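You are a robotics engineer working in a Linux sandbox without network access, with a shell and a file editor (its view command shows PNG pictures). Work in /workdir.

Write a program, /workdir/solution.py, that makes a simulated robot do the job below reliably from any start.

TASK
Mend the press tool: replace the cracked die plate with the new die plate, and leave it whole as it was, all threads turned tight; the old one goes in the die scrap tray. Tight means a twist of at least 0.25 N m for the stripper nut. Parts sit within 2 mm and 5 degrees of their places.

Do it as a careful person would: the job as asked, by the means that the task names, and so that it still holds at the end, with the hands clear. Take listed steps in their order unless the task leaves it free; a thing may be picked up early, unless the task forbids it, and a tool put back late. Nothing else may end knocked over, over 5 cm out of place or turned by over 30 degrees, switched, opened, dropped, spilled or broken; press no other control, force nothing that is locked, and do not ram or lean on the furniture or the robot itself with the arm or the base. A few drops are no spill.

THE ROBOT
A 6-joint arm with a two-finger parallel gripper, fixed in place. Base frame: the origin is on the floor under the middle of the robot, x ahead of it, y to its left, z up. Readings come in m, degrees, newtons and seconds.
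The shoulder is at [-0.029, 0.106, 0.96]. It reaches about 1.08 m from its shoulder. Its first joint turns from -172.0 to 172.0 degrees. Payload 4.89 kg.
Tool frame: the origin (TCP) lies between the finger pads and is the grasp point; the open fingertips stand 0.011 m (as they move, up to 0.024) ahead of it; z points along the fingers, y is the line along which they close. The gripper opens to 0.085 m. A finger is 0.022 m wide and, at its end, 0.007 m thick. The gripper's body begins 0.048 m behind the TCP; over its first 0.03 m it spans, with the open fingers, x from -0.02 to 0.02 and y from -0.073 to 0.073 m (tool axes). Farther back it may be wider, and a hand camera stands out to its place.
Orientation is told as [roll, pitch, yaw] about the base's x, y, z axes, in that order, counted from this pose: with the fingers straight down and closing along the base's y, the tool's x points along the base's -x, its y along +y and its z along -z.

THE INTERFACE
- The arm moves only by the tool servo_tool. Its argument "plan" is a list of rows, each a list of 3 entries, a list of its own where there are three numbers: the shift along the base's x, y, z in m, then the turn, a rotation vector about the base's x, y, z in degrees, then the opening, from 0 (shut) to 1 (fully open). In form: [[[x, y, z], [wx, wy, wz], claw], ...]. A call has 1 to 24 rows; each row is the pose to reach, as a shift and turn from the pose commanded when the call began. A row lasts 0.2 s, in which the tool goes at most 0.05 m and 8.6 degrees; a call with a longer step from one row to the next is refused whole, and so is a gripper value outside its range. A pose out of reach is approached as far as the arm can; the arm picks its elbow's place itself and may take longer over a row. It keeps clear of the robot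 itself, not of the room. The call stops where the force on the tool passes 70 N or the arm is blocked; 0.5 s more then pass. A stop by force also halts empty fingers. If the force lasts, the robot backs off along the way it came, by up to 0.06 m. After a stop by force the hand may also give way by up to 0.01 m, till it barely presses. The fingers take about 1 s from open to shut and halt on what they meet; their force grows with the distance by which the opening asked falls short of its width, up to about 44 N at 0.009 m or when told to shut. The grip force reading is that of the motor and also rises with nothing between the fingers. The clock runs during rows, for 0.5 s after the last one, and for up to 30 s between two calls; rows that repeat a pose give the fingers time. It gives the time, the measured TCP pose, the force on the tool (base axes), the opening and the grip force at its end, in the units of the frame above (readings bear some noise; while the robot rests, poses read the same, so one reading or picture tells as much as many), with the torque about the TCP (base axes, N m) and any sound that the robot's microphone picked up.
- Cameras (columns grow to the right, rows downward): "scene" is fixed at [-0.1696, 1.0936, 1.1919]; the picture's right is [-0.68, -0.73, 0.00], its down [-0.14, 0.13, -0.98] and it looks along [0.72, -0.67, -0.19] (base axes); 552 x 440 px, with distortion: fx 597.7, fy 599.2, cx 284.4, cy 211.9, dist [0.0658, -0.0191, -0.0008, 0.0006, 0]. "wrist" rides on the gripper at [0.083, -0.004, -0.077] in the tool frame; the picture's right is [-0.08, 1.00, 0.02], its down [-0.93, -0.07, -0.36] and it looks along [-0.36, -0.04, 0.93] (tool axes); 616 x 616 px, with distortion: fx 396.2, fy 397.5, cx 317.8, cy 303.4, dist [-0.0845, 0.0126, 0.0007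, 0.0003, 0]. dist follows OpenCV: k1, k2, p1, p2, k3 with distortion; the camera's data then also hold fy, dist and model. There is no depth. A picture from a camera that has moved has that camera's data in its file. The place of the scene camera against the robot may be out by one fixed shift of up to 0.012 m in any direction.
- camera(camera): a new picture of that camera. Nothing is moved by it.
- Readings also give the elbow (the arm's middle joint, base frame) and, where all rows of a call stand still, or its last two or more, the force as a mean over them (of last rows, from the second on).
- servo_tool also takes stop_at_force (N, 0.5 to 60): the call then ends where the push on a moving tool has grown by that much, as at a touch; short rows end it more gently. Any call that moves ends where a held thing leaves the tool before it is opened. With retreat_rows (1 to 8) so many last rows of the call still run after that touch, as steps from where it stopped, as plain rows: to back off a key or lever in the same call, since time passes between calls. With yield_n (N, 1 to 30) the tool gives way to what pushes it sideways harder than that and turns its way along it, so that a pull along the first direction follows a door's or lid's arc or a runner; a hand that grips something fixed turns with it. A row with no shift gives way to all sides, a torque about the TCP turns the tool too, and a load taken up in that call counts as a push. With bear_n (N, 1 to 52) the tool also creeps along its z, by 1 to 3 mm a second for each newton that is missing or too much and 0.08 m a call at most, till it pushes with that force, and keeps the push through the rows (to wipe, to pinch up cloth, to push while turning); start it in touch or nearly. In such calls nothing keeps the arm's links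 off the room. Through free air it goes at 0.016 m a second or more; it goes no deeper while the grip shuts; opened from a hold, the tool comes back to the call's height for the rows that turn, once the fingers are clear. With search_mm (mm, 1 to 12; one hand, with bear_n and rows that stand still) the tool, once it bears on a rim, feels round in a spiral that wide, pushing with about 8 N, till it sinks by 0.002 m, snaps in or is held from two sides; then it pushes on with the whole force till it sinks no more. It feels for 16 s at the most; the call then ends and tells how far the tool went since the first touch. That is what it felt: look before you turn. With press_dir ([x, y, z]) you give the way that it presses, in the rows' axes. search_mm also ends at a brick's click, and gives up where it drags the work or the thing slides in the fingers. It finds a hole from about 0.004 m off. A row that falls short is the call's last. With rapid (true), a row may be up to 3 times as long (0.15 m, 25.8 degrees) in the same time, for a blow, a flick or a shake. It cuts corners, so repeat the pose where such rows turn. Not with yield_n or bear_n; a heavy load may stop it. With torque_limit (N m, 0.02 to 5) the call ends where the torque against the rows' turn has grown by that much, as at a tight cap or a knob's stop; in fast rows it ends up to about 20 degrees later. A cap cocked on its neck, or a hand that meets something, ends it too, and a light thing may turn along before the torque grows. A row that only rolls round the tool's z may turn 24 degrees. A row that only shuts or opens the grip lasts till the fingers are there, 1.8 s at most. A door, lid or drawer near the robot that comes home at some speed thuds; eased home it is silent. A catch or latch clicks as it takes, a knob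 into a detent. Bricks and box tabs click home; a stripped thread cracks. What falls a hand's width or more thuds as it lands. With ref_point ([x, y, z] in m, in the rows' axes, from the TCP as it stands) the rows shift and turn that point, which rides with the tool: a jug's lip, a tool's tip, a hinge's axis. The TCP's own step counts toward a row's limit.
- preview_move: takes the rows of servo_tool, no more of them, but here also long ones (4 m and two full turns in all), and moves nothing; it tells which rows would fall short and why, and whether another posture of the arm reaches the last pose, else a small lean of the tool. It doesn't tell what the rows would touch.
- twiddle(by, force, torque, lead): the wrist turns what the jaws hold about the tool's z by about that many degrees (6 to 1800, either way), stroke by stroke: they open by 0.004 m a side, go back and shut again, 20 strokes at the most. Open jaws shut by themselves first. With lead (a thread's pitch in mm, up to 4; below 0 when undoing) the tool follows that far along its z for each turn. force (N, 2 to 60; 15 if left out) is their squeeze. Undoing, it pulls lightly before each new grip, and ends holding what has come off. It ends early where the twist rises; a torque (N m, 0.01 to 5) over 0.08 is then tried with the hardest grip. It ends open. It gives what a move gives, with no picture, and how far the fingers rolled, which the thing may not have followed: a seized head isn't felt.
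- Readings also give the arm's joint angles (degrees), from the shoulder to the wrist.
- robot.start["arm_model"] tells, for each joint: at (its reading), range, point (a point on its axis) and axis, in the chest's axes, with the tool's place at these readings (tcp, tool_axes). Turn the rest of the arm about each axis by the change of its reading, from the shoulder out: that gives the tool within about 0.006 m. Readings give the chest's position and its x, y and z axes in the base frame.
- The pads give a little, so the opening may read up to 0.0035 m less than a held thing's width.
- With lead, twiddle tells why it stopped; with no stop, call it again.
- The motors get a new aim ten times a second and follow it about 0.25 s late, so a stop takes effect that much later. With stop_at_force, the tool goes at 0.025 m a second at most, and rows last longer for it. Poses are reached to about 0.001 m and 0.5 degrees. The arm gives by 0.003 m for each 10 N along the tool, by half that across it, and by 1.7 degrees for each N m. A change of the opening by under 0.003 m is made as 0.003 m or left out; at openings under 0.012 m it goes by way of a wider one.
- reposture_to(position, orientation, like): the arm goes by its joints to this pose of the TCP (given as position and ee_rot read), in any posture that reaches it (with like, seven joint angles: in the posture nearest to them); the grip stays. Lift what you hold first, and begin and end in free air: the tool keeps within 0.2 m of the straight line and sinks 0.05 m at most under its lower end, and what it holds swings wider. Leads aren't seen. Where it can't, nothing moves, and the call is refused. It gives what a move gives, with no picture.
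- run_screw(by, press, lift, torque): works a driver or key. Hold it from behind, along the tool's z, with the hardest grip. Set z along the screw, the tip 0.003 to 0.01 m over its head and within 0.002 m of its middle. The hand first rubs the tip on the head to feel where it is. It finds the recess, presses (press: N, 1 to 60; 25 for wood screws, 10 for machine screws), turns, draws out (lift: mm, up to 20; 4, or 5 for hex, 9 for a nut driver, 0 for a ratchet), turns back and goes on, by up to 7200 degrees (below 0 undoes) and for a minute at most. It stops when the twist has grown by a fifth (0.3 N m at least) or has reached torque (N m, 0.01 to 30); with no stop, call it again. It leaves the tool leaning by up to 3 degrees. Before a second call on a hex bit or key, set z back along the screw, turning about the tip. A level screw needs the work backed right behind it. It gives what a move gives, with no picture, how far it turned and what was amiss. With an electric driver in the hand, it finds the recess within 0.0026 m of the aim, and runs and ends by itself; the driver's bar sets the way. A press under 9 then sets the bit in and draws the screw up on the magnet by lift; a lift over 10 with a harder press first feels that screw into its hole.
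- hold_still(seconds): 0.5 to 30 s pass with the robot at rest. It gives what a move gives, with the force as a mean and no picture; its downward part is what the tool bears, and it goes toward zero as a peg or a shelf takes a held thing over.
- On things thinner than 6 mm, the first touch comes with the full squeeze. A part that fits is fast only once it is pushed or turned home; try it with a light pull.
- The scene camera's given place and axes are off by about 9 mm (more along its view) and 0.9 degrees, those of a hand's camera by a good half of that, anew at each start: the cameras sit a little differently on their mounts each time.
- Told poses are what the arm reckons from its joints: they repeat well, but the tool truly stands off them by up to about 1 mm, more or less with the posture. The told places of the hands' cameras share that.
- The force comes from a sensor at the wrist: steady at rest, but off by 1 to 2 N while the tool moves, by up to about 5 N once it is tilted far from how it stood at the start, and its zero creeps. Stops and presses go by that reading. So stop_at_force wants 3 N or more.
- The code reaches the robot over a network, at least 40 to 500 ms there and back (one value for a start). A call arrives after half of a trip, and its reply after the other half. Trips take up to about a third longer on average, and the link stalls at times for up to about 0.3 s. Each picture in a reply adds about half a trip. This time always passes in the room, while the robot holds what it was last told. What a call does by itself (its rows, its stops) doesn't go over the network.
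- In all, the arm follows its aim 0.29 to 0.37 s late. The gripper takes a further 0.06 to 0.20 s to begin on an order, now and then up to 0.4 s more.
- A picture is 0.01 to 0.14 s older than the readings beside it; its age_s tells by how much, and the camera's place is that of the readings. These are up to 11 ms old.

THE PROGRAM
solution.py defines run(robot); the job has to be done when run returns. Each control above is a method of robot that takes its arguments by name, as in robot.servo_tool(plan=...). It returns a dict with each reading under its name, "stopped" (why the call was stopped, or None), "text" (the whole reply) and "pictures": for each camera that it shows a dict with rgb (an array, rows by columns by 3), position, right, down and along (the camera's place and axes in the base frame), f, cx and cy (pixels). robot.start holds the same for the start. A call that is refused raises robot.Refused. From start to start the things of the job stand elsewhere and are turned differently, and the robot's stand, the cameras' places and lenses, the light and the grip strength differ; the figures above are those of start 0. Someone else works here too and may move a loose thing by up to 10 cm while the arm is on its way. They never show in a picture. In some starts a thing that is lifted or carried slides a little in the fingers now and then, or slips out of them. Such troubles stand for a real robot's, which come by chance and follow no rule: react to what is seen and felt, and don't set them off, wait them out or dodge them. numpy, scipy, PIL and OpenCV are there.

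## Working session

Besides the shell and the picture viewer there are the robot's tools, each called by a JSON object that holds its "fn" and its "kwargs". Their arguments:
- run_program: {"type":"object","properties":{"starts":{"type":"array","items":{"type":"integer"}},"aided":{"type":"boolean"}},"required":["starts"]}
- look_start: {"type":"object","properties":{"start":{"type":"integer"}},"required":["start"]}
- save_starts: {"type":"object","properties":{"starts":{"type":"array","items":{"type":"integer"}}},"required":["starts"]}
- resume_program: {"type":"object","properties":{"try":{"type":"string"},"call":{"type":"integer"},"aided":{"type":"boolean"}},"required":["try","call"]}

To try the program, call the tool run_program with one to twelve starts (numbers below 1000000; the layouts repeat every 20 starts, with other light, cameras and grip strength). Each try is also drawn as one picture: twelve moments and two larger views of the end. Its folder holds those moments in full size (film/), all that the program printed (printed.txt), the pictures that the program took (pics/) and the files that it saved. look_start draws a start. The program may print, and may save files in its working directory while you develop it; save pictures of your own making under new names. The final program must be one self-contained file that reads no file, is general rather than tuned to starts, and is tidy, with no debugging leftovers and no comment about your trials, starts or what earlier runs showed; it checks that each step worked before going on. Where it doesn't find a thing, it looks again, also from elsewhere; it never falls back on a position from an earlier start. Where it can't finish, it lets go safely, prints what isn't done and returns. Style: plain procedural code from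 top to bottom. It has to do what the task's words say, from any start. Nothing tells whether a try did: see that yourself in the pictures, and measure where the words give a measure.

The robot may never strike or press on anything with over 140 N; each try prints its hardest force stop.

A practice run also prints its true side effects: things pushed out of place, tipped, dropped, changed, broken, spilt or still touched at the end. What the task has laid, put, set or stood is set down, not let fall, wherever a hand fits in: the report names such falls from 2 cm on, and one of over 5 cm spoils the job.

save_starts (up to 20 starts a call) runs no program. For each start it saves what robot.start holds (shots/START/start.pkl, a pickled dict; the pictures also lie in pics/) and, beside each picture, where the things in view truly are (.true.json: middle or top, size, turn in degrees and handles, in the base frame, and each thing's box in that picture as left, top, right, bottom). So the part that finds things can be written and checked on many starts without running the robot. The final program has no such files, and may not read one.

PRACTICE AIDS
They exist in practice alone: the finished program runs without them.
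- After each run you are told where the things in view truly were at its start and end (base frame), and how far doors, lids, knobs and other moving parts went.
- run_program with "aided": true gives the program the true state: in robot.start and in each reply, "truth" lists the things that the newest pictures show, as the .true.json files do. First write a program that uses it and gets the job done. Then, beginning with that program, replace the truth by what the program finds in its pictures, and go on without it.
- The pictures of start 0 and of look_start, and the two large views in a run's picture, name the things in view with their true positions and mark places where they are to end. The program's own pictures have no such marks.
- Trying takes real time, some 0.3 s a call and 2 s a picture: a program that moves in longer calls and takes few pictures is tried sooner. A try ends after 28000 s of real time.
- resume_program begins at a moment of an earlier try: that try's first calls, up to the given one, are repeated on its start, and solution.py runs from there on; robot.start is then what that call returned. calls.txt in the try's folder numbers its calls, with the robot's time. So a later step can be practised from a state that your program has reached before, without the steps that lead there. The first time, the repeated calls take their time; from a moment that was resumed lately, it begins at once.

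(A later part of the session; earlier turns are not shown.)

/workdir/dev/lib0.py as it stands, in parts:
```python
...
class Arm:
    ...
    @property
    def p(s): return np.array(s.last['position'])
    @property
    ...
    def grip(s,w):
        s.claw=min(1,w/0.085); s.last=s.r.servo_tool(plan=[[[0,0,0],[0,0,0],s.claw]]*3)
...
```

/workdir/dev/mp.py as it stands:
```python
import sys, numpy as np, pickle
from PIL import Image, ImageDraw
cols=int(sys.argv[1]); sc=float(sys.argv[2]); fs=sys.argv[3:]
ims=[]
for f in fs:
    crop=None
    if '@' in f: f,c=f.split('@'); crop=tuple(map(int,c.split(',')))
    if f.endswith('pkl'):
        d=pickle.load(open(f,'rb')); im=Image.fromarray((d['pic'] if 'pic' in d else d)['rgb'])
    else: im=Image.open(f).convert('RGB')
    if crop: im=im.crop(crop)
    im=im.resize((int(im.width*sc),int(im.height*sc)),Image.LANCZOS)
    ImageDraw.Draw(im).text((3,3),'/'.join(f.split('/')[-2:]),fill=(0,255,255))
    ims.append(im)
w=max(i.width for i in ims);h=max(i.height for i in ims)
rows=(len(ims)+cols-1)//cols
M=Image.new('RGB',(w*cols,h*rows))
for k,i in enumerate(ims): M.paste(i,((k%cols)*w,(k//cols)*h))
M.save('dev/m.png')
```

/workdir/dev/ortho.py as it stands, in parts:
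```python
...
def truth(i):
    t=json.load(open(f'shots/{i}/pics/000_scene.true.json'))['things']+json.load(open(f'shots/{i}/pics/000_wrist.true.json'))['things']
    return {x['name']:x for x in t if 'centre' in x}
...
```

View /workdir/dev/m.png

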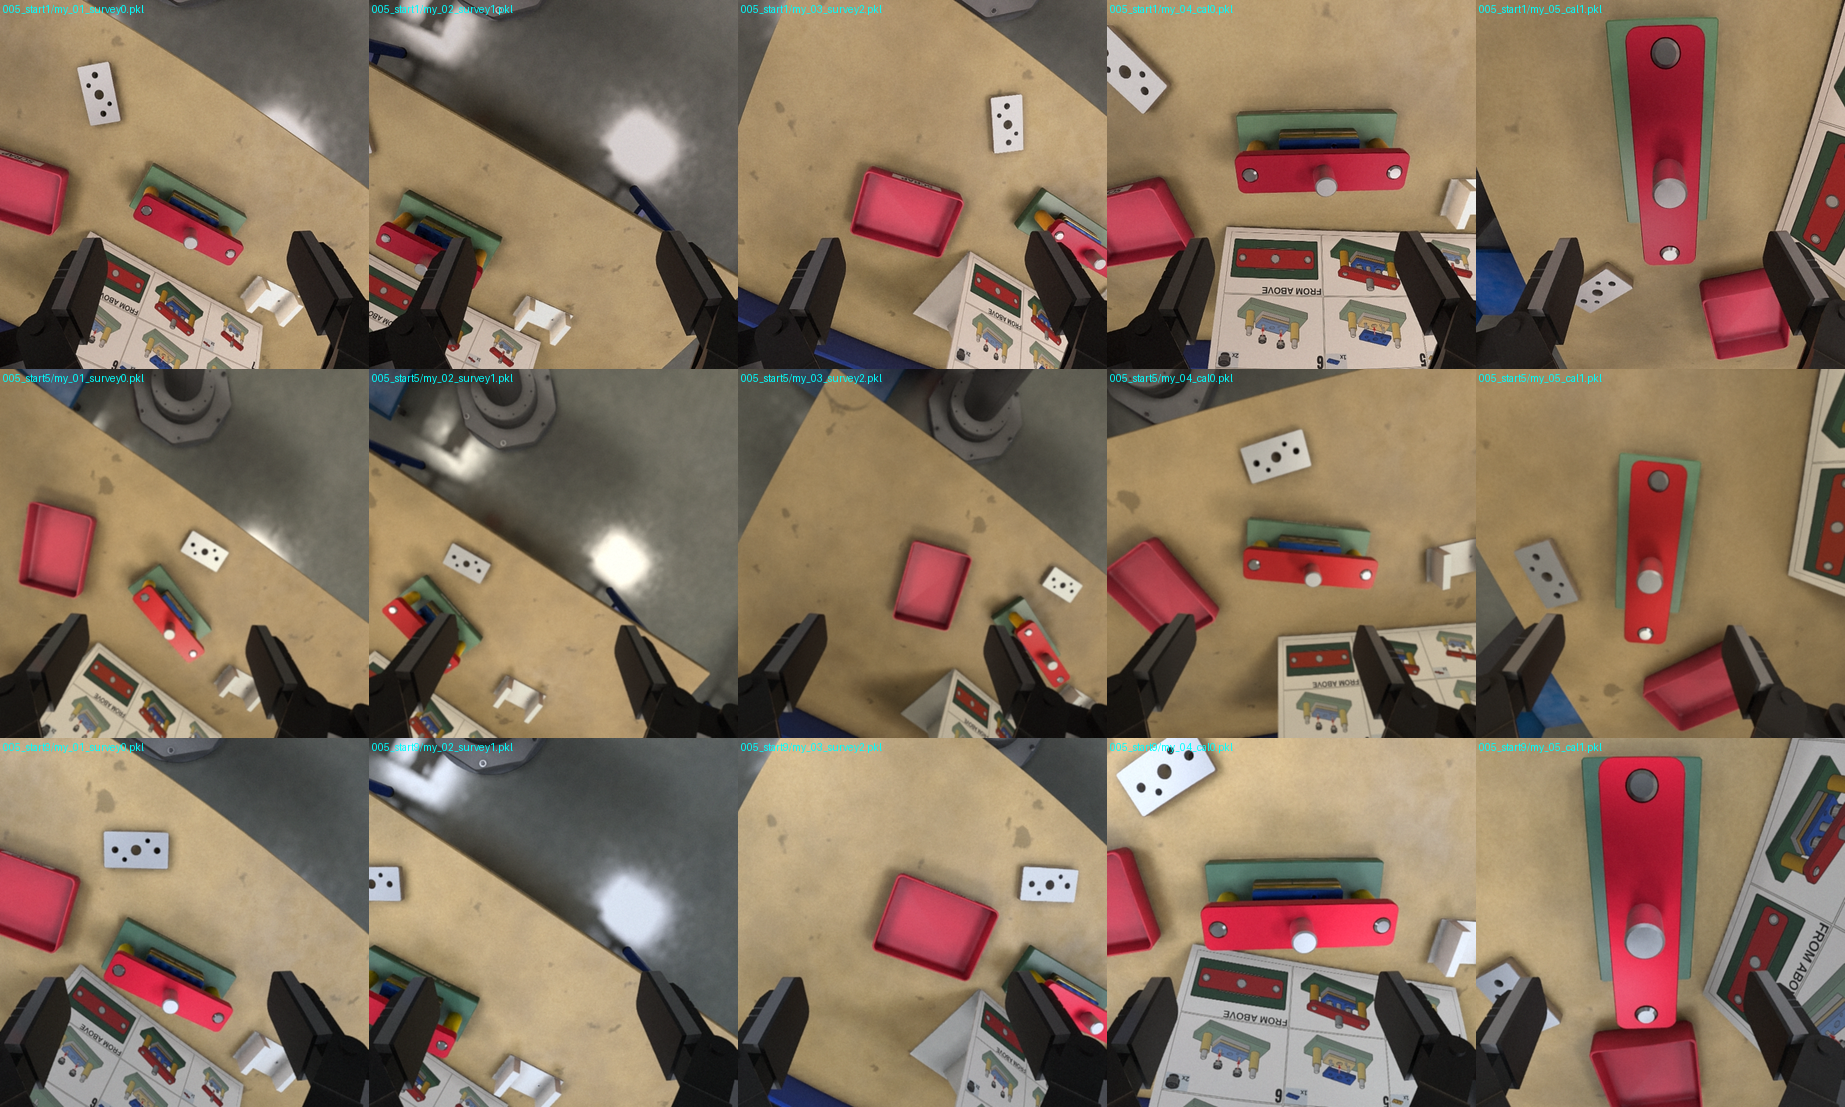

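```bash
cd /workdir; mkdir -p src; cat > src/a_head.py <<'EOF'
"""Mend the press tool: take it apart, swap the die plate and build it up again.

Every part is modelled as a few upright prisms. The hand camera finds a part by
fitting the edges of its model to the pictures, on the bench as well as between
the fingers. Poses are 4 x 4 matrices in the base frame. The "hand" frame has
its origin at the TCP, z up along the fingers, y along their closing line and x
pointing away from the camera.
"""
from functools import lru_cache
from types import SimpleNamespace

import cv2
import numpy as np
from scipy import ndimage
from scipy.spatial.transform import Rotation

MM = 0.001


# ---------------------------------------------------------------- poses

def shift(x=0.0, y=0.0, z=0.0):
    pose = np.eye(4)
    pose[:3, 3] = x, y, z
    return pose


def turn(x=0.0, y=0.0, z=0.0):
    """The pose that turns by a rotation vector given in degrees."""
    pose = np.eye(4)
    pose[:3, :3] = cv2.Rodrigues(np.radians([x, y, z]))[0]
    return pose


def inverse(pose):
    return np.linalg.inv(pose)


def apply(pose, points):
    return points @ pose[:3, :3].T + pose[:3, 3]


def placed(pose, point):
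    """The same orientation at another point."""
    pose = pose.copy()
    pose[:3, 3] = point
    return pose


def at_height(pose, z):
    return placed(pose, [pose[0, 3], pose[1, 3], z])


def wrap(angle, period=360.0):
    return (angle + period / 2) % period - period / 2


def yaw_of(pose):
    """The heading, taken from the y axis so that it holds under any pitch."""
    return np.degrees(np.arctan2(-pose[0, 1], pose[1, 1]))


def tilt_of(pose):
    return np.degrees(np.arccos(np.clip(pose[2, 2], -1, 1)))


def levelled(pose):
    return placed(turn(z=yaw_of(pose)), pose[:3, 3])


def turn_between(start, goal):
    return Rotation.from_matrix(goal[:3, :3] @ start[:3, :3].T).as_rotvec(degrees=True)


def gap(a, b):
    """The level distance between two poses."""
    return np.linalg.norm(a[:2, 3] - b[:2, 3])


EOF
cat > src/b_shapes.py <<'EOF'
# ---------------------------------------------------------------- shapes

def block(length, width, corner, bottom, top, x=0, y=0, holes=()):
    """An upright prism with rounded corners; holes are (x, y, diameter). All in mm."""
    sizes = tuple(MM * v for v in (x, y, length / 2, width / 2, corner, bottom, top))
    return sizes + (tuple((MM * hx, MM * hy, MM * d / 2) for hx, hy, d in holes),)


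def rod(diameter, bottom, top, x=0, y=0, holes=()):
    return block(diameter, diameter, diameter / 2, bottom, top, x, y, holes)


def plate(width, thickness, bore):
    holes = ((0, 0, bore), (31, 0, 10), (-31, 0, 10), (17, 14, 7.6), (-17, -14, 7.6))
    return (block(96, width, 3, 0, thickness, holes=holes),)


def moved(solids, x, z):
    return tuple((s[0] + x,) + s[1:5] + (s[5] + z, s[6] + z, tuple((hx + x, hy, r) for hx, hy, r in s[7]))
                 for s in solids)


# The parts at their nominal size; the true scale is measured. The first solid is the one to grip.
SHOE = (block(204, 92, 2, 0, 22),
        rod(26, 22, 76, 78), rod(26, 22, 76, -78),
        rod(16, 76, 96, 78), rod(16, 76, 96, -78), rod(12, 97.9, 98, 78), rod(12, 97.9, 98, -78))
PINS = (rod(8, 22, 66, 31), rod(8, 22, 66, -31), rod(6, 22, 50, 17, 14), rod(6, 22, 50, -17, -14))
DIE, GUIDE, STRIPPER = plate(54, 14, 15), plate(50, 8, 18), plate(46, 10, 15)
NUT = (rod(24, 6, 18, holes=((0, 0, 9),)), rod(16, 0, 6, holes=((0, 0, 9),)))
BOLSTER = (block(186, 46, 8, 0, 18, holes=((78, 0, 17.6), (-78, 0, 17.6))), rod(20, 18, 49), rod(13, -27, 0))
TRAY = (block(181, 128, 12, 34.9, 35), block(175, 122, 9, 34.9, 35))


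@lru_cache(maxsize=None)
def contour(x, y, half_x, half_y, corner, spacing):
    """Points round a rounded rectangle, with their outward normals."""
    points, normals = [], []
    inner = np.array([half_x - corner, half_y - corner])
    centres = inner * [[1, 1], [-1, 1], [-1, -1], [1, -1], [1, 1]]
    steps = max(3, int(round(1.57 * corner / spacing)))
    for k in range(4):
        angles = (k + (np.arange(steps) + 0.5) / steps) * np.pi / 2
        arc = np.c_[np.cos(angles), np.sin(angles)]
        side = centres[k + 1] - centres[k]
        count = int(round(np.linalg.norm(side) / spacing / 1.5))
        outward = np.array([np.cos((k + 1) * np.pi / 2), np.sin((k + 1) * np.pi / 2)])
        along = np.outer((np.arange(count) + 0.5) / max(count, 1), side)
        points += [centres[k] + corner * arc, centres[k] + corner * outward + along]
        normals += [arc, np.tile(outward, (count, 1))]
    return np.vstack(points) + [x, y], np.vstack(normals)


def side_distance(solid, points):
    """How far points lie outside a prism's side wall (negative inside)."""
    q = np.abs(points[..., :2] - solid[:2]) - (np.array(solid[2:4]) - solid[4])
    return np.linalg.norm(np.maximum(q, 0), axis=-1) + np.minimum(q.max(axis=-1), 0) - solid[4]


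def hidden_by(solids, eye, points):
    """Which points the solids hide from the eye."""
    hidden = np.zeros(len(points), bool)
    rays = eye - points
    rays[np.abs(rays) < 1e-9] = 1e-9
    for solid in solids:
        x, y, half_x, half_y, _, bottom, top = solid[:7]
        if top - bottom < MM:
            continue
        a = ([x - half_x, y - half_y, bottom + 0.2 * MM] - points) / rays
        b = ([x + half_x, y + half_y, top - 0.2 * MM] - points) / rays
        enter = np.maximum(np.minimum(a, b).max(axis=1), 0)
        leave = np.minimum(np.maximum(a, b).min(axis=1), 1)
        hit = np.flatnonzero(enter < leave)
        steps = np.linspace(enter[hit], leave[hit], 7)[..., None]
        hidden[hit] |= (side_distance(solid, points[hit] + steps * rays[hit]) < -0.3 * MM).any(axis=0)
    return hidden


def edges_of(solids, eye, spacing):
    """Points and directions of the edges and outlines that the eye sees of the solids."""
    points, tangents = [], []

    def add_ring(flat, normals, z):
        points.append(np.c_[flat, np.full(len(flat), z)])
        tangents.append(np.c_[-normals[:, 1], normals[:, 0], np.zeros(len(flat))])

    for solid in solids:
        bottom, top, holes = solid[5:]
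        flat, normals = contour(*solid[:5], spacing)
        facing = ((eye[:2] - flat) * normals).sum(axis=1)
        ends = ((top, eye[2] > top), (bottom, eye[2] < bottom))
        for z, face_seen in ends if top - bottom > MM else ends[:1]:
            keep = (facing > 0) | face_seen
            add_ring(flat[keep], normals[keep], z)
            for x, y, radius in holes if face_seen else ():
                add_ring(*contour(x, y, radius, radius, radius, 0.7 * spacing), z)
        heights = np.arange(bottom + spacing / 2, top, spacing)
        for k in np.flatnonzero(facing * np.roll(facing, 1) < 0):
            share = facing[k] / (facing[k] - facing[k - 1])
            normal = normals[k] + share * (normals[k - 1] - normals[k])
            bulge = solid[4] * normal * (1 / np.linalg.norm(normal) - 1)
            graze = flat[k] + share * (flat[k - 1] - flat[k]) + bulge
            points.append(np.c_[np.tile(graze, (len(heights), 1)), heights])
            tangents.append(np.tile([0.0, 0.0, 1.0], (len(heights), 1)))
    points, tangents = np.vstack(points), np.vstack(tangents)
    seen = ~hidden_by(solids, eye, points)
    return points[seen], tangents[seen]


def tip_length(opening):
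    """How far the fingertips stand ahead of the TCP."""
    return np.interp(opening, [0.024, 0.037, 0.05, 0.065, 0.075, 0.085],
                     [0.024, 0.023, 0.021, 0.0178, 0.0148, 0.011])


def finger_solids(opening, spare=0.0):
    """The fingers with their links, in the hand frame, grown by spare mm."""
    half, tip = opening / MM / 2, tip_length(opening) / MM
    layers = ((22, 0, 8, -tip, 12 - tip), (22, 0, 14, 12 - tip, 34 - tip), (38, -2, 42, 34 - tip, 60))
    return tuple(block(length + 2 * spare, outer - inner + 2 * spare, 1, bottom - spare, top,
                       y=side * (half + (inner + outer) / 2))
                 for length, inner, outer, bottom, top in layers for side in (1, -1))


def new_part(name, kind, solids, pose=None, size=1.0):
    return SimpleNamespace(name=name, kind=kind, solids=solids, pose=pose, size=np.ones(3) * size)


def frame_of(part, pose=None):
    """The map from a part's nominal model into the base frame."""
    return (part.pose if pose is None else pose) @ np.diag([*part.size, 1.0])


EOF
cat > src/c_vision.py <<'EOF'
# ---------------------------------------------------------------- pictures

def camera_pose(picture):
    pose = shift(*picture["position"])
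    axes = np.column_stack([picture["right"], picture["down"], picture["along"]])
    pose[:3, :3] = Rotation.from_matrix(axes).as_matrix()
    return pose


def make_view(picture, hand, mount, opening=None):
    """A picture together with its lens, the hand's pose and the camera's place on the hand."""
    image = cv2.GaussianBlur(np.asarray(picture["rgb"], np.float32), (0, 0), 0.7)
    focal = np.array([picture["f"], picture.get("fy", picture["f"])])
    return SimpleNamespace(image=image, focal=focal, centre=np.array([picture["cx"], picture["cy"]]),
                           dist=picture.get("dist", [0] * 5), hand=hand, mount=mount, opening=opening)


def project(view, points, mount=None):
    local = apply(inverse(view.hand @ (view.mount if mount is None else mount)), points)
    depth = np.maximum(local[..., 2], 1e-3)
    x, y = local[..., 0] / depth, local[..., 1] / depth
    k1, k2, p1, p2, k3 = view.dist
    r = np.minimum(x * x + y * y, 2.2)
    radial = 1 + r * (k1 + r * (k2 + r * k3))
    x, y = np.clip(x, -9, 9), np.clip(y, -9, 9)
    bent = (x * radial + 2 * p1 * x * y + p2 * (r + 2 * x * x), y * radial + p1 * (r + 2 * y * y) + 2 * p2 * x * y)
    return np.stack(bent, axis=-1) * view.focal + view.centre


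def eye_of(view):
    return (view.hand @ view.mount)[:3, 3]


def colours_at(view, pixels):
    return cv2.remap(view.image, pixels.astype(np.float32), None, cv2.INTER_LINEAR, borderMode=cv2.BORDER_REPLICATE)


def in_sight(view, points, others=(), spare=1.0):
    """Which points are in the picture and hidden neither by the fingers nor by other parts."""
    pixels = project(view, points)
    seen = ((pixels > 3) & (pixels < np.array(view.image.shape[1::-1]) - 4)).all(axis=1)
    screens = [(part.solids, frame_of(part)) for part in others]
    if view.opening is not None:
        screens.append((finger_solids(view.opening, spare), view.hand))
    for solids, frame in screens:
        back = inverse(frame)
        seen[seen] = ~hidden_by(solids, apply(back, eye_of(view)), apply(back, points[seen]))
    return seen


def match_edges(view, part, others, reach):
    """Look for the part's edges within reach pixels of where its pose puts them."""
    frame = frame_of(part)
    eye = apply(inverse(frame), eye_of(view))
    spacing = (1.5 if part.kind == "nut" else 3) * MM
    points, tangents = edges_of(part.solids, eye, spacing)
    total = len(points)
    seen = in_sight(view, apply(frame, points), others)
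    if seen.sum() < 12:
        return None
    points, tangents = points[seen], tangents[seen]
    pixels = project(view, apply(frame, points))
    along = project(view, apply(frame, points + 0.1 * MM * tangents)) - pixels
    along /= np.linalg.norm(along, axis=1, keepdims=True) + 1e-12
    normals = along[:, ::-1] * [1, -1]
    offsets = np.arange(-reach - 1.5, reach + 1.6, 0.5)
    probes = pixels[:, None] + offsets[:, None] * normals[:, None]
    left, middle, right = (colours_at(view, probes + k * along[:, None]) for k in (-1, 0, 1))
    profile = (left + middle + right) / 3
    slope = np.linalg.norm(profile[:, 4:] - profile[:, :-4], axis=2) / 2
    askew = np.linalg.norm(right - left, axis=2)[:, 3:-3] / 2
    before, here, after = slope[:, :-2], slope[:, 1:-1], slope[:, 2:]
    peak = (here >= before) & (here > after) & (here > 2.5) & (here > 1.5 * askew)
    where = offsets[3:-3] + 0.25 * (before - after) / np.minimum(before - 2 * here + after, -1e-6)
    merit = np.where(peak, np.sqrt(here) * np.exp(-(offsets[3:-3] / reach) ** 2), 0)
    best = np.arange(len(points)), merit.argmax(axis=1)
    strength = np.where(merit[best] > 0, here[best], 0)
    offset = np.where(strength > 0, where[best], 0)
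    return SimpleNamespace(view=view, points=points, normals=normals, offset=offset, share=len(points) / total,
                           targets=pixels + offset[:, None] * normals, trust=np.minimum(strength / 8, 1))


def freedom(move=(0, 0, 0), lean=(0, 0, 0), stretch=0.0, scale=0.0, camera=(0, 0, 0, 0, 0, 0)):
    """How far a fit may change the pose (mm, degrees), the size and the camera's mount."""
    return np.array([*move, *lean, stretch, stretch, stretch, scale, *camera], float)


def small_motion(values):
    return shift(*(MM * values[:3])) @ turn(*values[3:6])


def fit(views, part, free, others=(), reaches=(8, 5, 3, 2, 2)):
    """Move the part until its edges lie on those of the pictures; returns the share that do."""
    pose, size, mount = part.pose, part.size, views[0].mount
    active = np.flatnonzero(free)

    def unpack(weights):
        values = np.zeros(len(free))
        values[active] = weights * free[active]
        return pose @ small_motion(values), size * (1 + values[6:9] + values[9]), mount @ small_motion(values[10:])

    def errors(weights, matches):
        new_pose, new_size, new_mount = unpack(weights)
        return np.concatenate([((project(m.view, apply(new_pose, m.points * new_size), new_mount) - m.targets)
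                                * m.normals).sum(axis=1) for m in matches])

    weights = np.zeros(len(active))
    for reach in reaches:
        matches = [m for m in (match_edges(view, part, others, reach) for view in views) if m]
        if not matches:
            return 0.0
        trust = np.concatenate([m.trust for m in matches])
        error = errors(weights, matches)
        slopes = np.column_stack([(errors(weights + d, matches) - error) / 1e-3 for d in 1e-3 * np.eye(len(active))])
        step = np.zeros(len(active))
        for width in (1.0, 0.6, 0.4, 0.25, 0.25):
            weighted = slopes.T * trust / (1 + ((error + slopes @ step) / (width * reach)) ** 2) ** 2 / reach
            step = -np.linalg.solve(weighted @ slopes + np.eye(len(active)), weighted @ error + weights)
        weights += step
        part.pose, part.size, new_mount = unpack(weights)
        for view in views:
            view.mount = new_mount
    return agreement(views, part, others)


def agreement(views, part, others=()):
    """The share of the part's edges that the pictures show at their places."""
    matches = [m for m in (match_edges(view, part, others, 2) for view in views) if m]
    if not matches or max(m.share for m in matches) < 0.35:
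        return 0.0
    return float(np.concatenate([m.trust * (np.abs(m.offset) < 1.2) for m in matches]).mean())


EOF
cat > dev/dv.py <<'EOF'
import glob,pickle,sys
for f in sorted(glob.glob('/workdir/src/*.py')): exec(compile(open(f).read(),f,'exec'))
np.set_printoptions(precision=2,suppress=True,linewidth=200)
def V(d,mount=None):
    if isinstance(d,str): d=pickle.load(open(glob.glob(d)[0],'rb'))
    H=shift(*d['p']); H[:3,:3]=d['R']
    m=inverse(H)@camera_pose(d['pic'])
    v=make_view(d['pic'],H,m,d['o']); v.truth=d['truth']; v.tag=d['tag']; v.told=camera_pose(d['pic']); v.rgb=d['pic']['rgb']
    return v
def unify(vs):
    m=vs[0].mount
    for v in vs: v.hand=v.told@inverse(m); v.mount=m
    return m
def draw(v,parts,k=2,others=(),crop=True):
    im=cv2.resize(np.clip(v.image,0,255).astype(np.uint8),None,fx=k,fy=k,interpolation=cv2.INTER_CUBIC); al=[]
    for p in parts:
        m=match_edges(v,p,others,2)
        if not m: continue
        px=project(v,apply(frame_of(p),m.points)); al.append(px)
        for q,t,o in zip(px,m.trust,m.offset):
            cv2.circle(im,tuple(np.round(((q+.5)*k-.5)*16).astype(int)),16,(0,255,0) if t>.5 and abs(o)<1.2 else (255,0,255),-1,cv2.LINE_AA,4)
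    if crop and al:
        al=np.vstack(al); a=np.maximum((al.min(0)-15)*k,0).astype(int); b=((al.max(0)+15)*k).astype(int); im=im[a[1]:b[1],a[0]:b[0]]
    return im
def sheet(ims,cols,cell=None,name='/workdir/dev/m.png'):
    if cell: ims=[cv2.resize(i,None,fx=cell/max(i.shape[:2]),fy=cell/max(i.shape[:2]),interpolation=cv2.INTER_AREA) for i in ims]
    h=max(i.shape[0] for i in ims); w=max(i.shape[1] for i in ims); M=np.zeros((h*((len(ims)+cols-1)//cols),w*cols,3),np.uint8)
    for k,i in enumerate(ims): M[k//cols*h:k//cols*h+i.shape[0],k%cols*w:k%cols*w+i.shape[1]]=i
    cv2.imwrite(name,M[...,::-1])
EOF
cat > dev/t1.py <<'EOF'
exec(open('/workdir/dev/dv.py').read())
def model(d):
    bol=(block(186,46,d['bc'],0,d['bt'],holes=((78,0,d['h1']),(-78,0,d['h2']))),rod(d['sd'],d['bt'],d['st']))
    shoe=(block(d['L'],d['W'],2,0,d['H']),rod(26,22,76,78),rod(26,22,76,-78))
    return shoe+moved(STRIPPER,0,.044)+moved(bol,0,.076)
def fitdims(views,part,model,d,free,others=()):
    # coordinate search on the dims
    def cost():
        part.solids=model(d); ms=[match_edges(v,part,others,3) for v in views]
        return -np.mean(np.concatenate([m.trust*np.exp(-(m.offset/1.0)**2) for m in ms if m]))
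    for step in (1,0.5,0.25,0.1):
        for k in d:
            v0=d[k]; cs=[]
            for j in (-2,-1,0,1,2): d[k]=v0+j*step; cs.append(cost())
            d[k]=v0+(np.argmin(cs)-2)*step
        part.solids=model(d); fit(views,part,free,others,(3,2))
    return d
if __name__=='__main__':
  for st in (1,4,6,9):
    vs=[V(f'/workdir/runs/005_start{st}/my_0{k}*') for k in range(1,9)]; m0=unify(vs)
    B=vs[3].truth['punch bolster'][0]; z0=vs[0].truth['die shoe'][0]['foot_top_z'][0]; s=B['size'][0]/.186
    d=dict(bc=8,bt=18,h1=17.6,h2=17.6,sd=20,st=49,L=204,W=92,H=22)
    p=new_part('p','press',model(d),shift(*B['centre'][:2],z0)@turn(z=B['yaw']+180),s)
    fr=freedom((10,10,10),(.1,.1,3),scale=0.02,camera=(5,5,5,.7,.7,.7))
    use=[vs[0]]+vs[3:7]
    sc=fit(use,p,fr,reaches=(20,14,10,8,5,3,2,2)); vs[7].mount=use[0].mount
    print(st,sc,p.size[0],s,(p.pose[:3,3]-[*B['centre'][:2],z0])*1000,(use[0].mount-m0)[:3,3]*1000)
    d=fitdims(use,p,model,d,fr); print({k:round(v,1) for k,v in d.items()},agreement(use,p),p.size[0],(p.pose[:3,3]-[*B['centre'][:2],z0])*1000)
  vs[7].mount=use[0].mount
  sheet([draw(v,[p]) for v in vs[4:8]],2,800)
EOF
time python3 dev/t1.py
```

```text
1 0.7349420189857483 0.9768430176097841 0.9838709677419355 [0.29 0.66 2.47] [-5.02 -4.59  0.34]
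{'bc': np.float64(8.7), 'bt': np.float64(18.1), 'h1': np.float64(17.8), 'h2': np.float64(17.8), 'sd': np.float64(21.9), 'st': np.float64(46.5), 'L': np.float64(203.6), 'W': np.float64(92.1), 'H': np.float64(20.0)} 0.8293443918228149 0.9768691325283976 [0.35 0.69 1.42]
4 0.7772865891456604 0.9313131313494571 0.9408602150537634 [-0.53 -0.95  2.18] [-9.89 -3.76  8.68]
{'bc': np.float64(8.1), 'bt': np.float64(18.0), 'h1': np.float64(16.2), 'h2': np.float64(16.2), 'sd': np.float64(21.6), 'st': np.float64(46.8), 'L': np.float64(204.0), 'W': np.float64(92.0), 'H': np.float64(20.8)} 0.8331828117370605 0.9345763531498728 [-0.6  -0.9   0.65]
6 0.7410572171211243 1.0636519806278664 1.0698924731182797 [ 0.12  0.24 -0.38] [-7.21  1.34 12.75]
{'bc': np.float64(8.7), 'bt': np.float64(18.4), 'h1': np.float64(17.8), 'h2': np.float64(17.8), 'sd': np.float64(21.9), 'st': np.float64(47.0), 'L': np.float64(204.2), 'W': np.float64(92.2), 'H': np.float64(19.9)} 0.8228010535240173 1.0622835629089664 [0.19 0.3  2.73]
9 0.7289032340049744 1.0210572757457985 1.0268817204301075 [0.34 0.03 1.5 ] [4.49 1.16 6.37]
{'bc': np.float64(8.4), 'bt': np.float64(17.9), 'h1': np.float64(17.8), 'h2': np.float64(18.0), 'sd': np.float64(21.8), 'st': np.float64(47.0), 'L': np.float64(204.0), 'W': np.float64(92.1), 'H': np.float64(20.3)} 0.8085691332817078 1.0211306060553407 [0.41 0.05 2.04]
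real	0m16.456s
user	0m16.491s
sys	0m0.128s
```

View /workdir/dev/m.png

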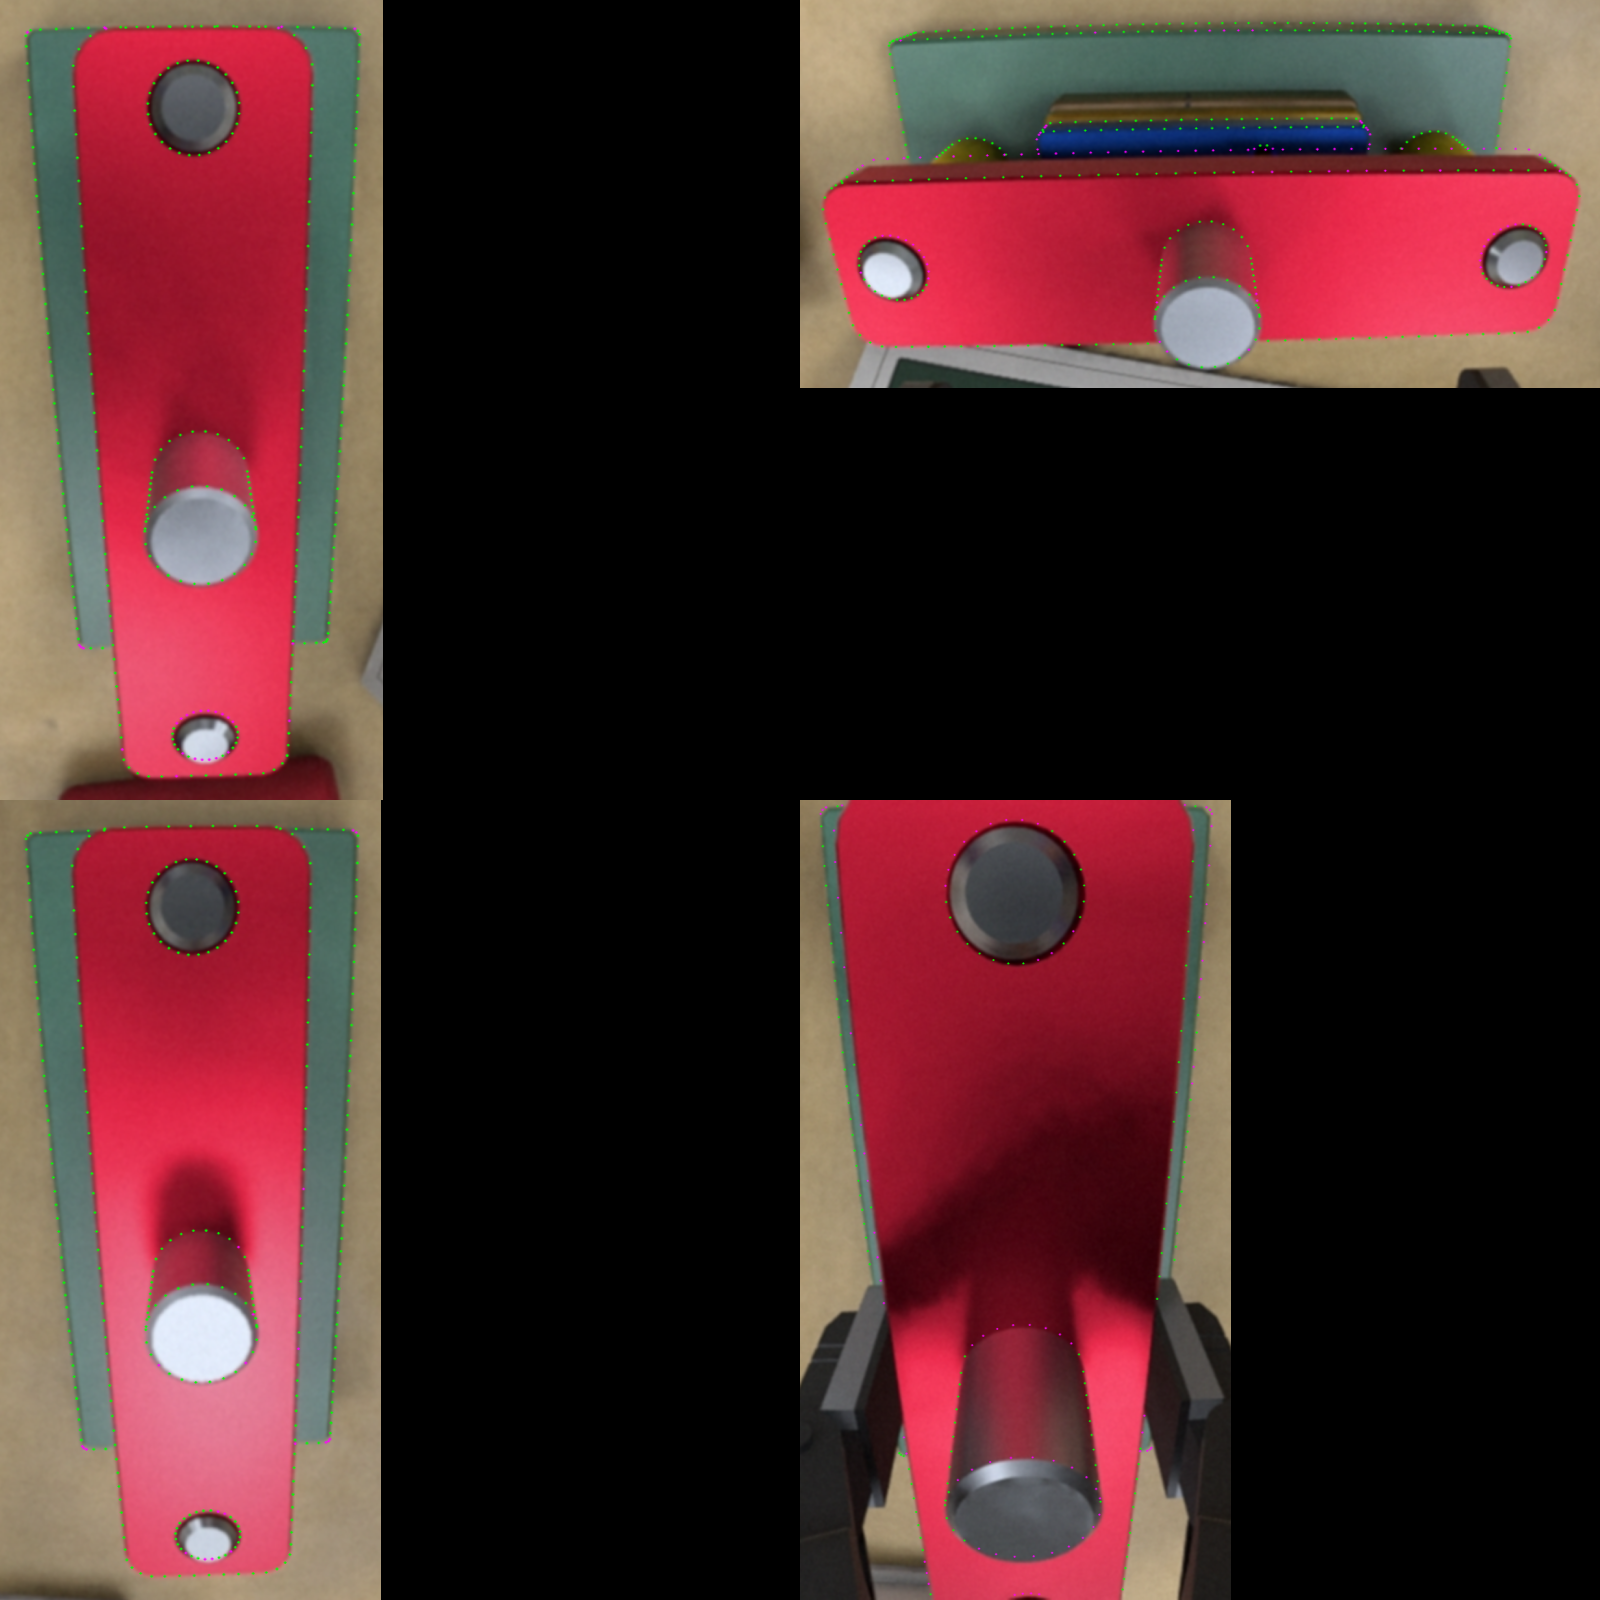

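```bash
cd /workdir; cat > dev/t2.py <<'EOF'
exec(open('/workdir/dev/dv.py').read())
from scipy.spatial import cKDTree
D=dict(bl=186,bw=46,bc=8.5,bb=76,bt=92,h1=17.8,sd=22,st=122,L=204,W=92,H=22,ct=76,cd=26,ci=17.6,pd=16,pt=95,pe=12,pz=98,px=78,sl=96,sw=46,sz=54,sc=3,sb=15,dx=17,dy=14,dd=7.6,nx=31,nd=24,nz=72,nb=60,nh=9)
def model(d,bol=True):
    b=(block(d['bl'],d['bw'],d['bc'],d['bb'],d['bt'],holes=((d['px'],0,d['h1']),(-d['px'],0,d['h1']))),rod(d['sd'],d['bt'],d['st']))
    s=(block(d['L'],d['W'],2,0,d['H']),block(d['sl'],d['sw'],d['sc'],44,d['sz'],holes=((0,0,d['sb']),(d['dx'],d['dy'],d['dd']),(-d['dx'],-d['dy'],d['dd']))))
    for k in (1,-1):
        s+=(rod(d['cd'],d['H'],d['ct'],k*d['px']),rod(d['nd'],d['nb'],d['nz'],k*d['nx'],holes=((k*d['nx'],0,d['nh']),)))
        if not bol: s+=(rod(d['pd'],d['ct'],d['pt'],k*d['px']),rod(d['pe'],d['pz']-.1,d['pz'],k*d['px']))
    return s+b if bol else s
def resid(v,m,solids,pose,size,mount):
    F=pose@np.diag([*size,1]); eye=apply(inverse(F),(v.hand@mount)[:3,3])
    P,T=edges_of(solids,eye,0.0007); px=project(v,apply(F,P),mount); a=project(v,apply(F,P+1e-4*T),mount)-px; a/=np.linalg.norm(a,axis=1,keepdims=True); n=a[:,::-1]*[1,-1]
    _,j=cKDTree(P).query(m.points); e=((px[j]-m.targets)*n[j]).sum(1); return e,np.linalg.norm(P[j]-m.points,axis=1)
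def solve(sets,D,keys,model,reaches=(6,4,3,2,2),focal=0):
  for reach in reaches:
    A=np.eye(len(keys))*0.3; b=np.zeros(len(keys)); back=[]
    for S in sets:
        J=[];E=[];W=[]
        for v,arg in S['views']:
            p=S['part']; p.solids=model(D,arg); m=match_edges(v,p,(),reach)
            if not m: continue
            e,dist=resid(v,m,p.solids,p.pose,p.size,v.mount); ok=dist<.0005; cols=[]
            for k in keys:
                e2,dist=resid(v,m,model({**D,k:D[k]+.1},arg),p.pose,p.size,v.mount); ok&=(dist<.0006)&(abs(e2-e)<.8); cols.append((e2-e)/.1)
            def r2(x):
                q=project(v,apply(p.pose@small_motion(x),m.points*p.size*(1+x[6]/100)),v.mount@small_motion(x[7:]))
                return (((q-v.centre)*(1+x[13]/100)+v.centre-m.targets)*m.normals).sum(1)
            e0=r2(np.zeros(14)); cols+=[(r2(x)-e0)/1e-3 for x in np.eye(14)*1e-3]
            J.append(np.column_stack(cols)); E.append(e0); W.append(ok*m.trust/(1+(e0/(.5*reach))**2)**2)
        J=np.vstack(J);E=np.concatenate(E);W=np.concatenate(W); n=len(keys)
        H=J.T*W@J; g=J.T*W@E
        sig=np.array([10,10,.05,.01,.01,3,S.get('ss',.03),5,5,5,1,1,1,focal+1e-4]); cur=np.zeros(14); cur[2]=(p.pose[2,3]-S['z0'])*1000; cur[6]=(p.size[0]/S['s']-1)*100
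        if S.get('fixcam'): sig[7:]=1e-4
        H[n:,n:]+=np.diag(1/sig**2); g[n:]+=cur/sig**2
        K=np.linalg.inv(H[n:,n:]); A+=H[:n,:n]-H[:n,n:]@K@H[n:,:n]; b+=g[:n]-H[:n,n:]@K@g[n:]; back.append((K,H[n:,:n],g[n:])); S['rms']=np.sqrt((W*E*E).sum()/W.sum())
    dx=-np.linalg.solve(A,b)
    for k,x in zip(keys,dx): D[k]=float(D[k]+x)
    for S,(K,Hn,g) in zip(sets,back):
        x=-K@(g+Hn@dx); p=S['part']; p.pose=p.pose@small_motion(x); p.size=p.size*(1+x[6]/100); mt=S['views'][0][0].mount@small_motion(x[7:]); S['df']=S.get('df',0)+x[13]
        for v,_ in S['views']: v.mount=mt; v.focal=v.focal*(1+x[13]/100)
  print({k:round(D[k],2) for k in keys})
  for S in sets:
    dm=inverse(S['m0'])@S['views'][0][0].mount
    print(round(S['rms'],2),dm[:3,3]*1000,Rotation.from_matrix(dm[:3,:3]).as_rotvec(degrees=True),round(S['df'],2),round((S['part'].size[0]/S['s']-1)*100,2),round((S['part'].pose[2,3]-S['z0'])*1000,2))
if __name__=='__main__':
  sets=[]
  for st in (1,2,3,4,6,8,9,10):
    vs=[V(f'/workdir/runs/005_start{st}/my_{k:02d}*') for k in (1,4,5,6,7,14)]; m0=unify(vs)
    B=vs[1].truth['punch bolster'][0]; sh=vs[0].truth['die shoe'][0]; s=(B['size'][0]+sh['size'][0])/.39
    T=vs[1].truth; z0=np.mean([T[n][0]['centre'][2]-h*s for n,h in (('die shoe',.049),('punch bolster',.087),('stripper nut',.063),('cracked die plate',.029),('strip guide plate',.04))]+[sh['foot_top_z'][0]])
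    p=new_part('p','press',model(D),shift(*B['centre'][:2],z0)@turn(z=B['yaw']+180),s)
    fit(vs[:5],p,freedom((10,10,.1),(.1,.1,3),camera=(5,5,5,.7,.7,.7)),reaches=(20,14,10,8,5,3)); vs[5].mount=vs[0].mount
    sets.append(dict(part=p,views=[(v,v.tag!='open') for v in vs],z0=z0,s=s,m0=m0))
  solve(sets,D,list(D),model,focal=2)
EOF
time python3 dev/t2.py
```

```text
{'bl': 184.35, 'bw': 45.01, 'bc': 7.66, 'bb': 80.1, 'bt': 94.5, 'h1': 17.66, 'sd': 21.74, 'st': 122.43, 'L': 202.15, 'W': 90.88, 'H': 22.24, 'ct': 75.18, 'cd': 25.68, 'ci': 17.6, 'pd': 15.81, 'pt': 95.41, 'pe': 12.11, 'pz': 97.53, 'px': 77.68, 'sl': 94.6, 'sw': 45.13, 'sz': 53.76, 'sc': 3.34, 'sb': 15.76, 'dx': 16.92, 'dy': 13.91, 'dd': 7.32, 'nx': 30.89, 'nd': 23.53, 'nz': 71.46, 'nb': 61.68, 'nh': 8.28}
0.41 [-4.58 -4.99 -1.53] [-0.   -0.02 -0.24] -0.18 -0.0 0.0
0.4 [ 0.3  -5.64  5.61] [-0.11 -0.03 -0.23] -0.27 0.01 0.0
0.4 [ 0.79 -3.43 -3.03] [-0.   -0.56  0.36] 0.05 -0.01 -0.0
0.4 [ -3.87  -5.49 -10.53] [0.02 0.78 0.01] -0.23 0.01 0.0
0.39 [  1.01  -1.48 -14.22] [-0.4   0.16 -0.67] -0.27 -0.0 0.0
0.38 [3.31 0.02 4.  ] [-0.34  0.44  0.1 ] -0.28 0.0 -0.0
0.39 [ 1.4   5.64 -2.27] [-0.57 -0.17  0.28] -0.14 0.0 0.0
0.38 [ 1.99 -1.41  8.61] [ 0.23  0.39 -0.15] -0.07 -0.01 -0.0
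real	0m59.490s
user	1m3.189s
sys	0m0.320s
```

```bash
cd /workdir; cat > dev/t3.py <<'EOF'
src=open('/workdir/dev/t2.py').read(); exec(src[:src.index("if __name__")])
D.update({'bl': 184.35, 'bw': 45.01, 'bc': 7.66, 'bb': 80.1, 'bt': 94.5, 'h1': 17.66, 'sd': 21.74, 'st': 122.43, 'L': 202.15, 'W': 90.88, 'H': 22.24, 'ct': 75.18, 'cd': 25.68, 'ci': 17.6, 'pd': 15.81, 'pt': 95.41, 'pe': 12.11, 'pz': 97.53, 'px': 77.68, 'sl': 94.6, 'sw': 45.13, 'sz': 53.76, 'sc': 3.34, 'sb': 15.76, 'dx': 16.92, 'dy': 13.91, 'dd': 7.32, 'nx': 30.89, 'nd': 23.53, 'nz': 71.46, 'nb': 61.68, 'nh': 8.28})
D={k:v/.996 for k,v in D.items()}
L3=[V(d) for d in pickle.load(open('runs/003_start0/log.pkl','rb')) if d['tag']!='s']; L4=[V(d) for d in pickle.load(open('runs/004_start0/log.pkl','rb'))]
m0=unify(L3+L4); t3={v.tag:v for v in L3}
p=new_part('p','press',model(D),shift(.7543,.3972,.7423)@turn(z=77),.955)
vs=[t3[k] for k in ('bol_hi','bol_mid','survey','shut')]
fit(vs,p,freedom((.5,.5,.01),(.01,.01,.3),camera=(5,5,9,.7,.7,.7)),reaches=(20,14,10,8,5,3))
for v in L3+L4: v.mount=vs[0].mount
S=dict(part=p,views=[(v,True) for v in vs]+[(t3[k],False) for k in ('open_front','open_front2','open_side','open','nut')],z0=.7423,s=.955,m0=m0,ss=.5)
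solve([S],D,['nb','nz','nd','nh','sz','ct','pt','pz','H'],model,reaches=(10,8,6,4,3,2,2))
for v in L3+L4: v.mount=vs[0].mount
pickle.dump((vs[0].mount,m0,p.pose,p.size),open('dev/cal0.pkl','wb'))
def rect(v,F,xs,ys,res=.125):
    X,Y=np.meshgrid(np.arange(*xs,res),np.arange(ys[1],ys[0],-res)); P=np.stack([X,Y,X*0],-1)*.001
    im=colours_at(v,project(v,apply(F,P))); im=(255*(im/255)**.7).astype(np.uint8)
    for x in range(int(np.ceil(xs[0]/10))*10,xs[1],10):
        cv2.putText(im,str(x),(int((x-xs[0])/res),10),0,.35,(255,0,0))
        for y in range(int(np.ceil(ys[0]/5))*5,ys[1],5):
            cv2.circle(im,(int((x-xs[0])/res),int((ys[1]-y)/res)),1,(255,0,0),-1); cv2.putText(im,str(y),(0,int((ys[1]-y)/res)+3),0,.35,(255,0,0))
    return im
F=frame_of(p)
ims=[rect(L4[21],F@turn(x=90),(-50,50),(15,75),.16),rect(t3['open_side'],F@turn(x=90),(-50,50),(30,90),.16),rect(L4[21],F@shift(y=.014)@turn(x=90),(-50,50),(15,75),.16),rect(L4[10],F@shift(z=.044),(-50,50),(-30,30),.16),rect(L4[15],F@shift(z=.036),(-50,50),(-30,30),.16)]
im=cv2.resize(L4[25].rgb[340:420,0:100],None,fx=4.5,fy=4.5,interpolation=cv2.INTER_CUBIC); ims.append((255*(im/255)**.6).astype(np.uint8))
sheet(ims,3)
def pm(d,a): return (block(d['l'],d['w'],d['c'],d['b'],d['t'],holes=((0,0,d['h']),(31,0,d['hs']),(-31,0,d['hs']),(17,14,d['hd']),(-17,-14,d['hd']))),)
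for idx,d in (((5,6,7),dict(l=95,w=45.3,c=3,b=44,t=54,h=16,hs=10,hd=7.4)),((10,11,12),dict(l=95,w=49.3,c=3,b=36,t=44,h=18,hs=10,hd=7.4)),((15,16,17),dict(l=95,w=53.3,c=3,b=22,t=36,h=15,hs=10,hd=7.4))):
    q=new_part('p','plate',None,p.pose,p.size); solve([dict(part=q,views=[(L4[i],0) for i in idx[:2]],z0=p.pose[2,3],s=p.size[0],m0=m0,fixcam=1)],d,list(d),pm)
EOF
time python3 dev/t3.py
```

```text
{'nb': 61.6, 'nz': 71.39, 'nd': 23.64, 'nh': 8.27, 'sz': 53.45, 'ct': 75.18, 'pt': 95.53, 'pz': 97.59, 'H': 21.06}
0.43 [-3.   -5.87 10.49] [ 0.18 -0.38  0.21] 0.0 -0.11 0.08
{'l': 95.8, 'w': 45.18, 'c': 2.27, 'b': 42.04, 't': 52.58, 'h': 16.04, 'hs': 10.4, 'hd': 7.53}
0.36 [-3.   -5.87 10.49] [ 0.18 -0.38  0.21] 0.0 0.0 -0.0
{'l': 95.57, 'w': 49.19, 'c': 3.19, 'b': 34.57, 't': 42.94, 'h': 18.96, 'hs': 10.26, 'hd': 7.51}
0.36 [-3.   -5.87 10.49] [ 0.18 -0.38  0.21] 0.0 0.0 0.0
{'l': 95.12, 'w': 52.56, 'c': 2.22, 'b': 22.83, 't': 35.39, 'h': 15.49, 'hs': 10.22, 'hd': 7.49}
0.34 [-3.   -5.87 10.49] [ 0.18 -0.38  0.21] -0.0 -0.0 0.0
real	0m6.612s
user	0m7.050s
sys	0m0.391s
```

View /workdir/dev/m.png

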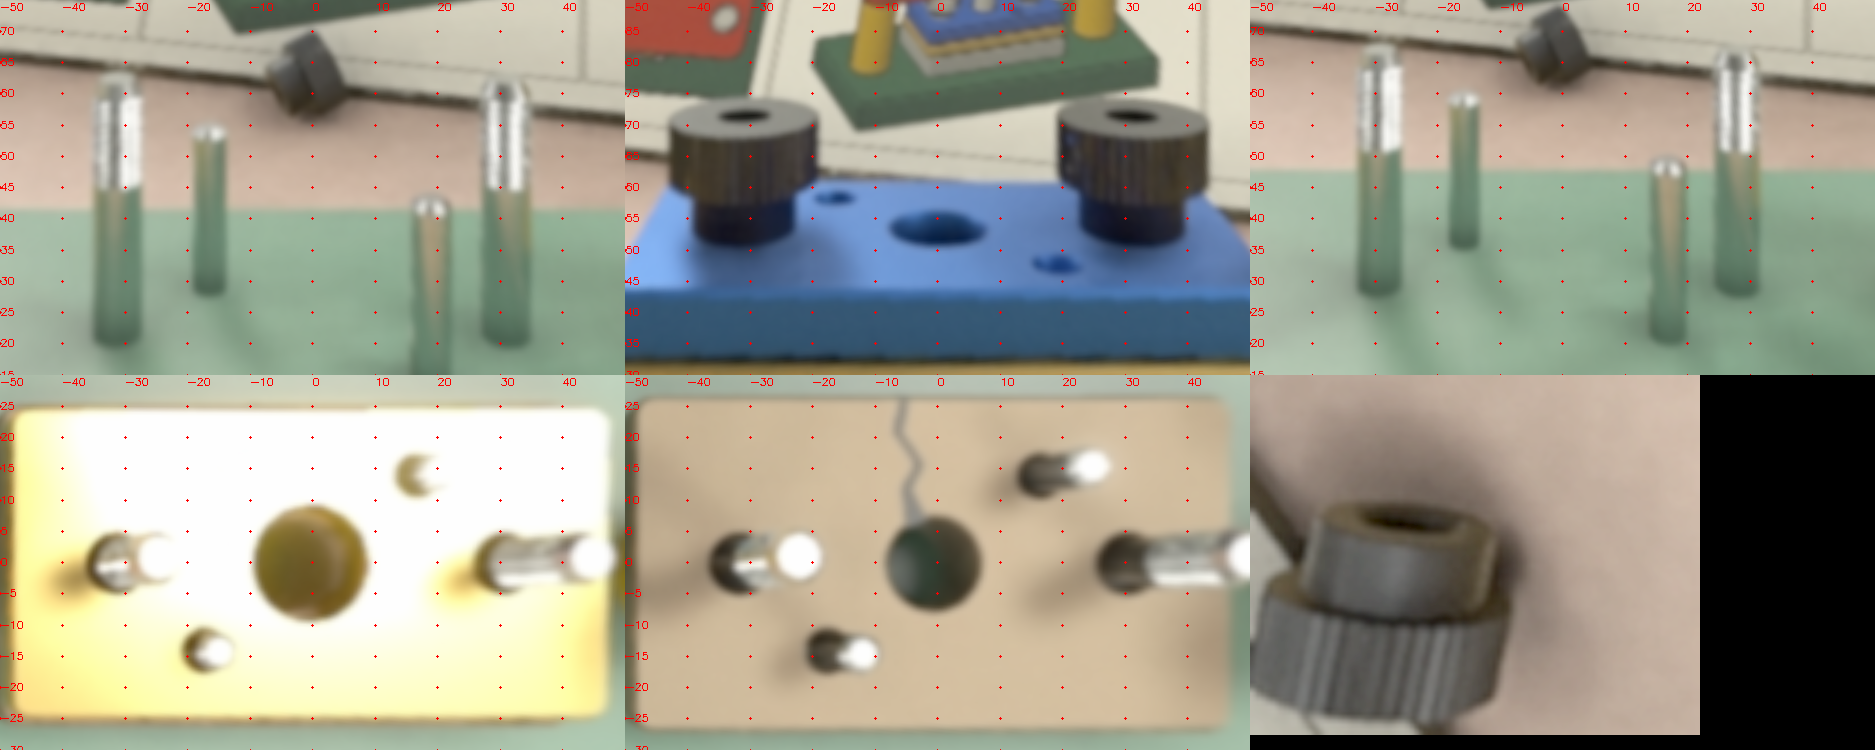

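```bash
cd /workdir
python3 dev/mp.py 3 0.9 runs/005_start{2,12}/my_13*.pkl runs/005_start4/my_12*.pkl runs/005_start{2,12,4}/my_03*.pkl@100,150,616,500
```

```text
Traceback (most recent call last):
  File "/workdir/dev/mp.py", line 9, in <module>
    d=pickle.load(open(f,'rb')); im=Image.fromarray((d['pic'] if 'pic' in d else d)['rgb'])
                  ~~~~^^^^^^^^
FileNotFoundError: [Errno 2] No such file or directory: 'runs/005_start2/my_03*.pkl'
```

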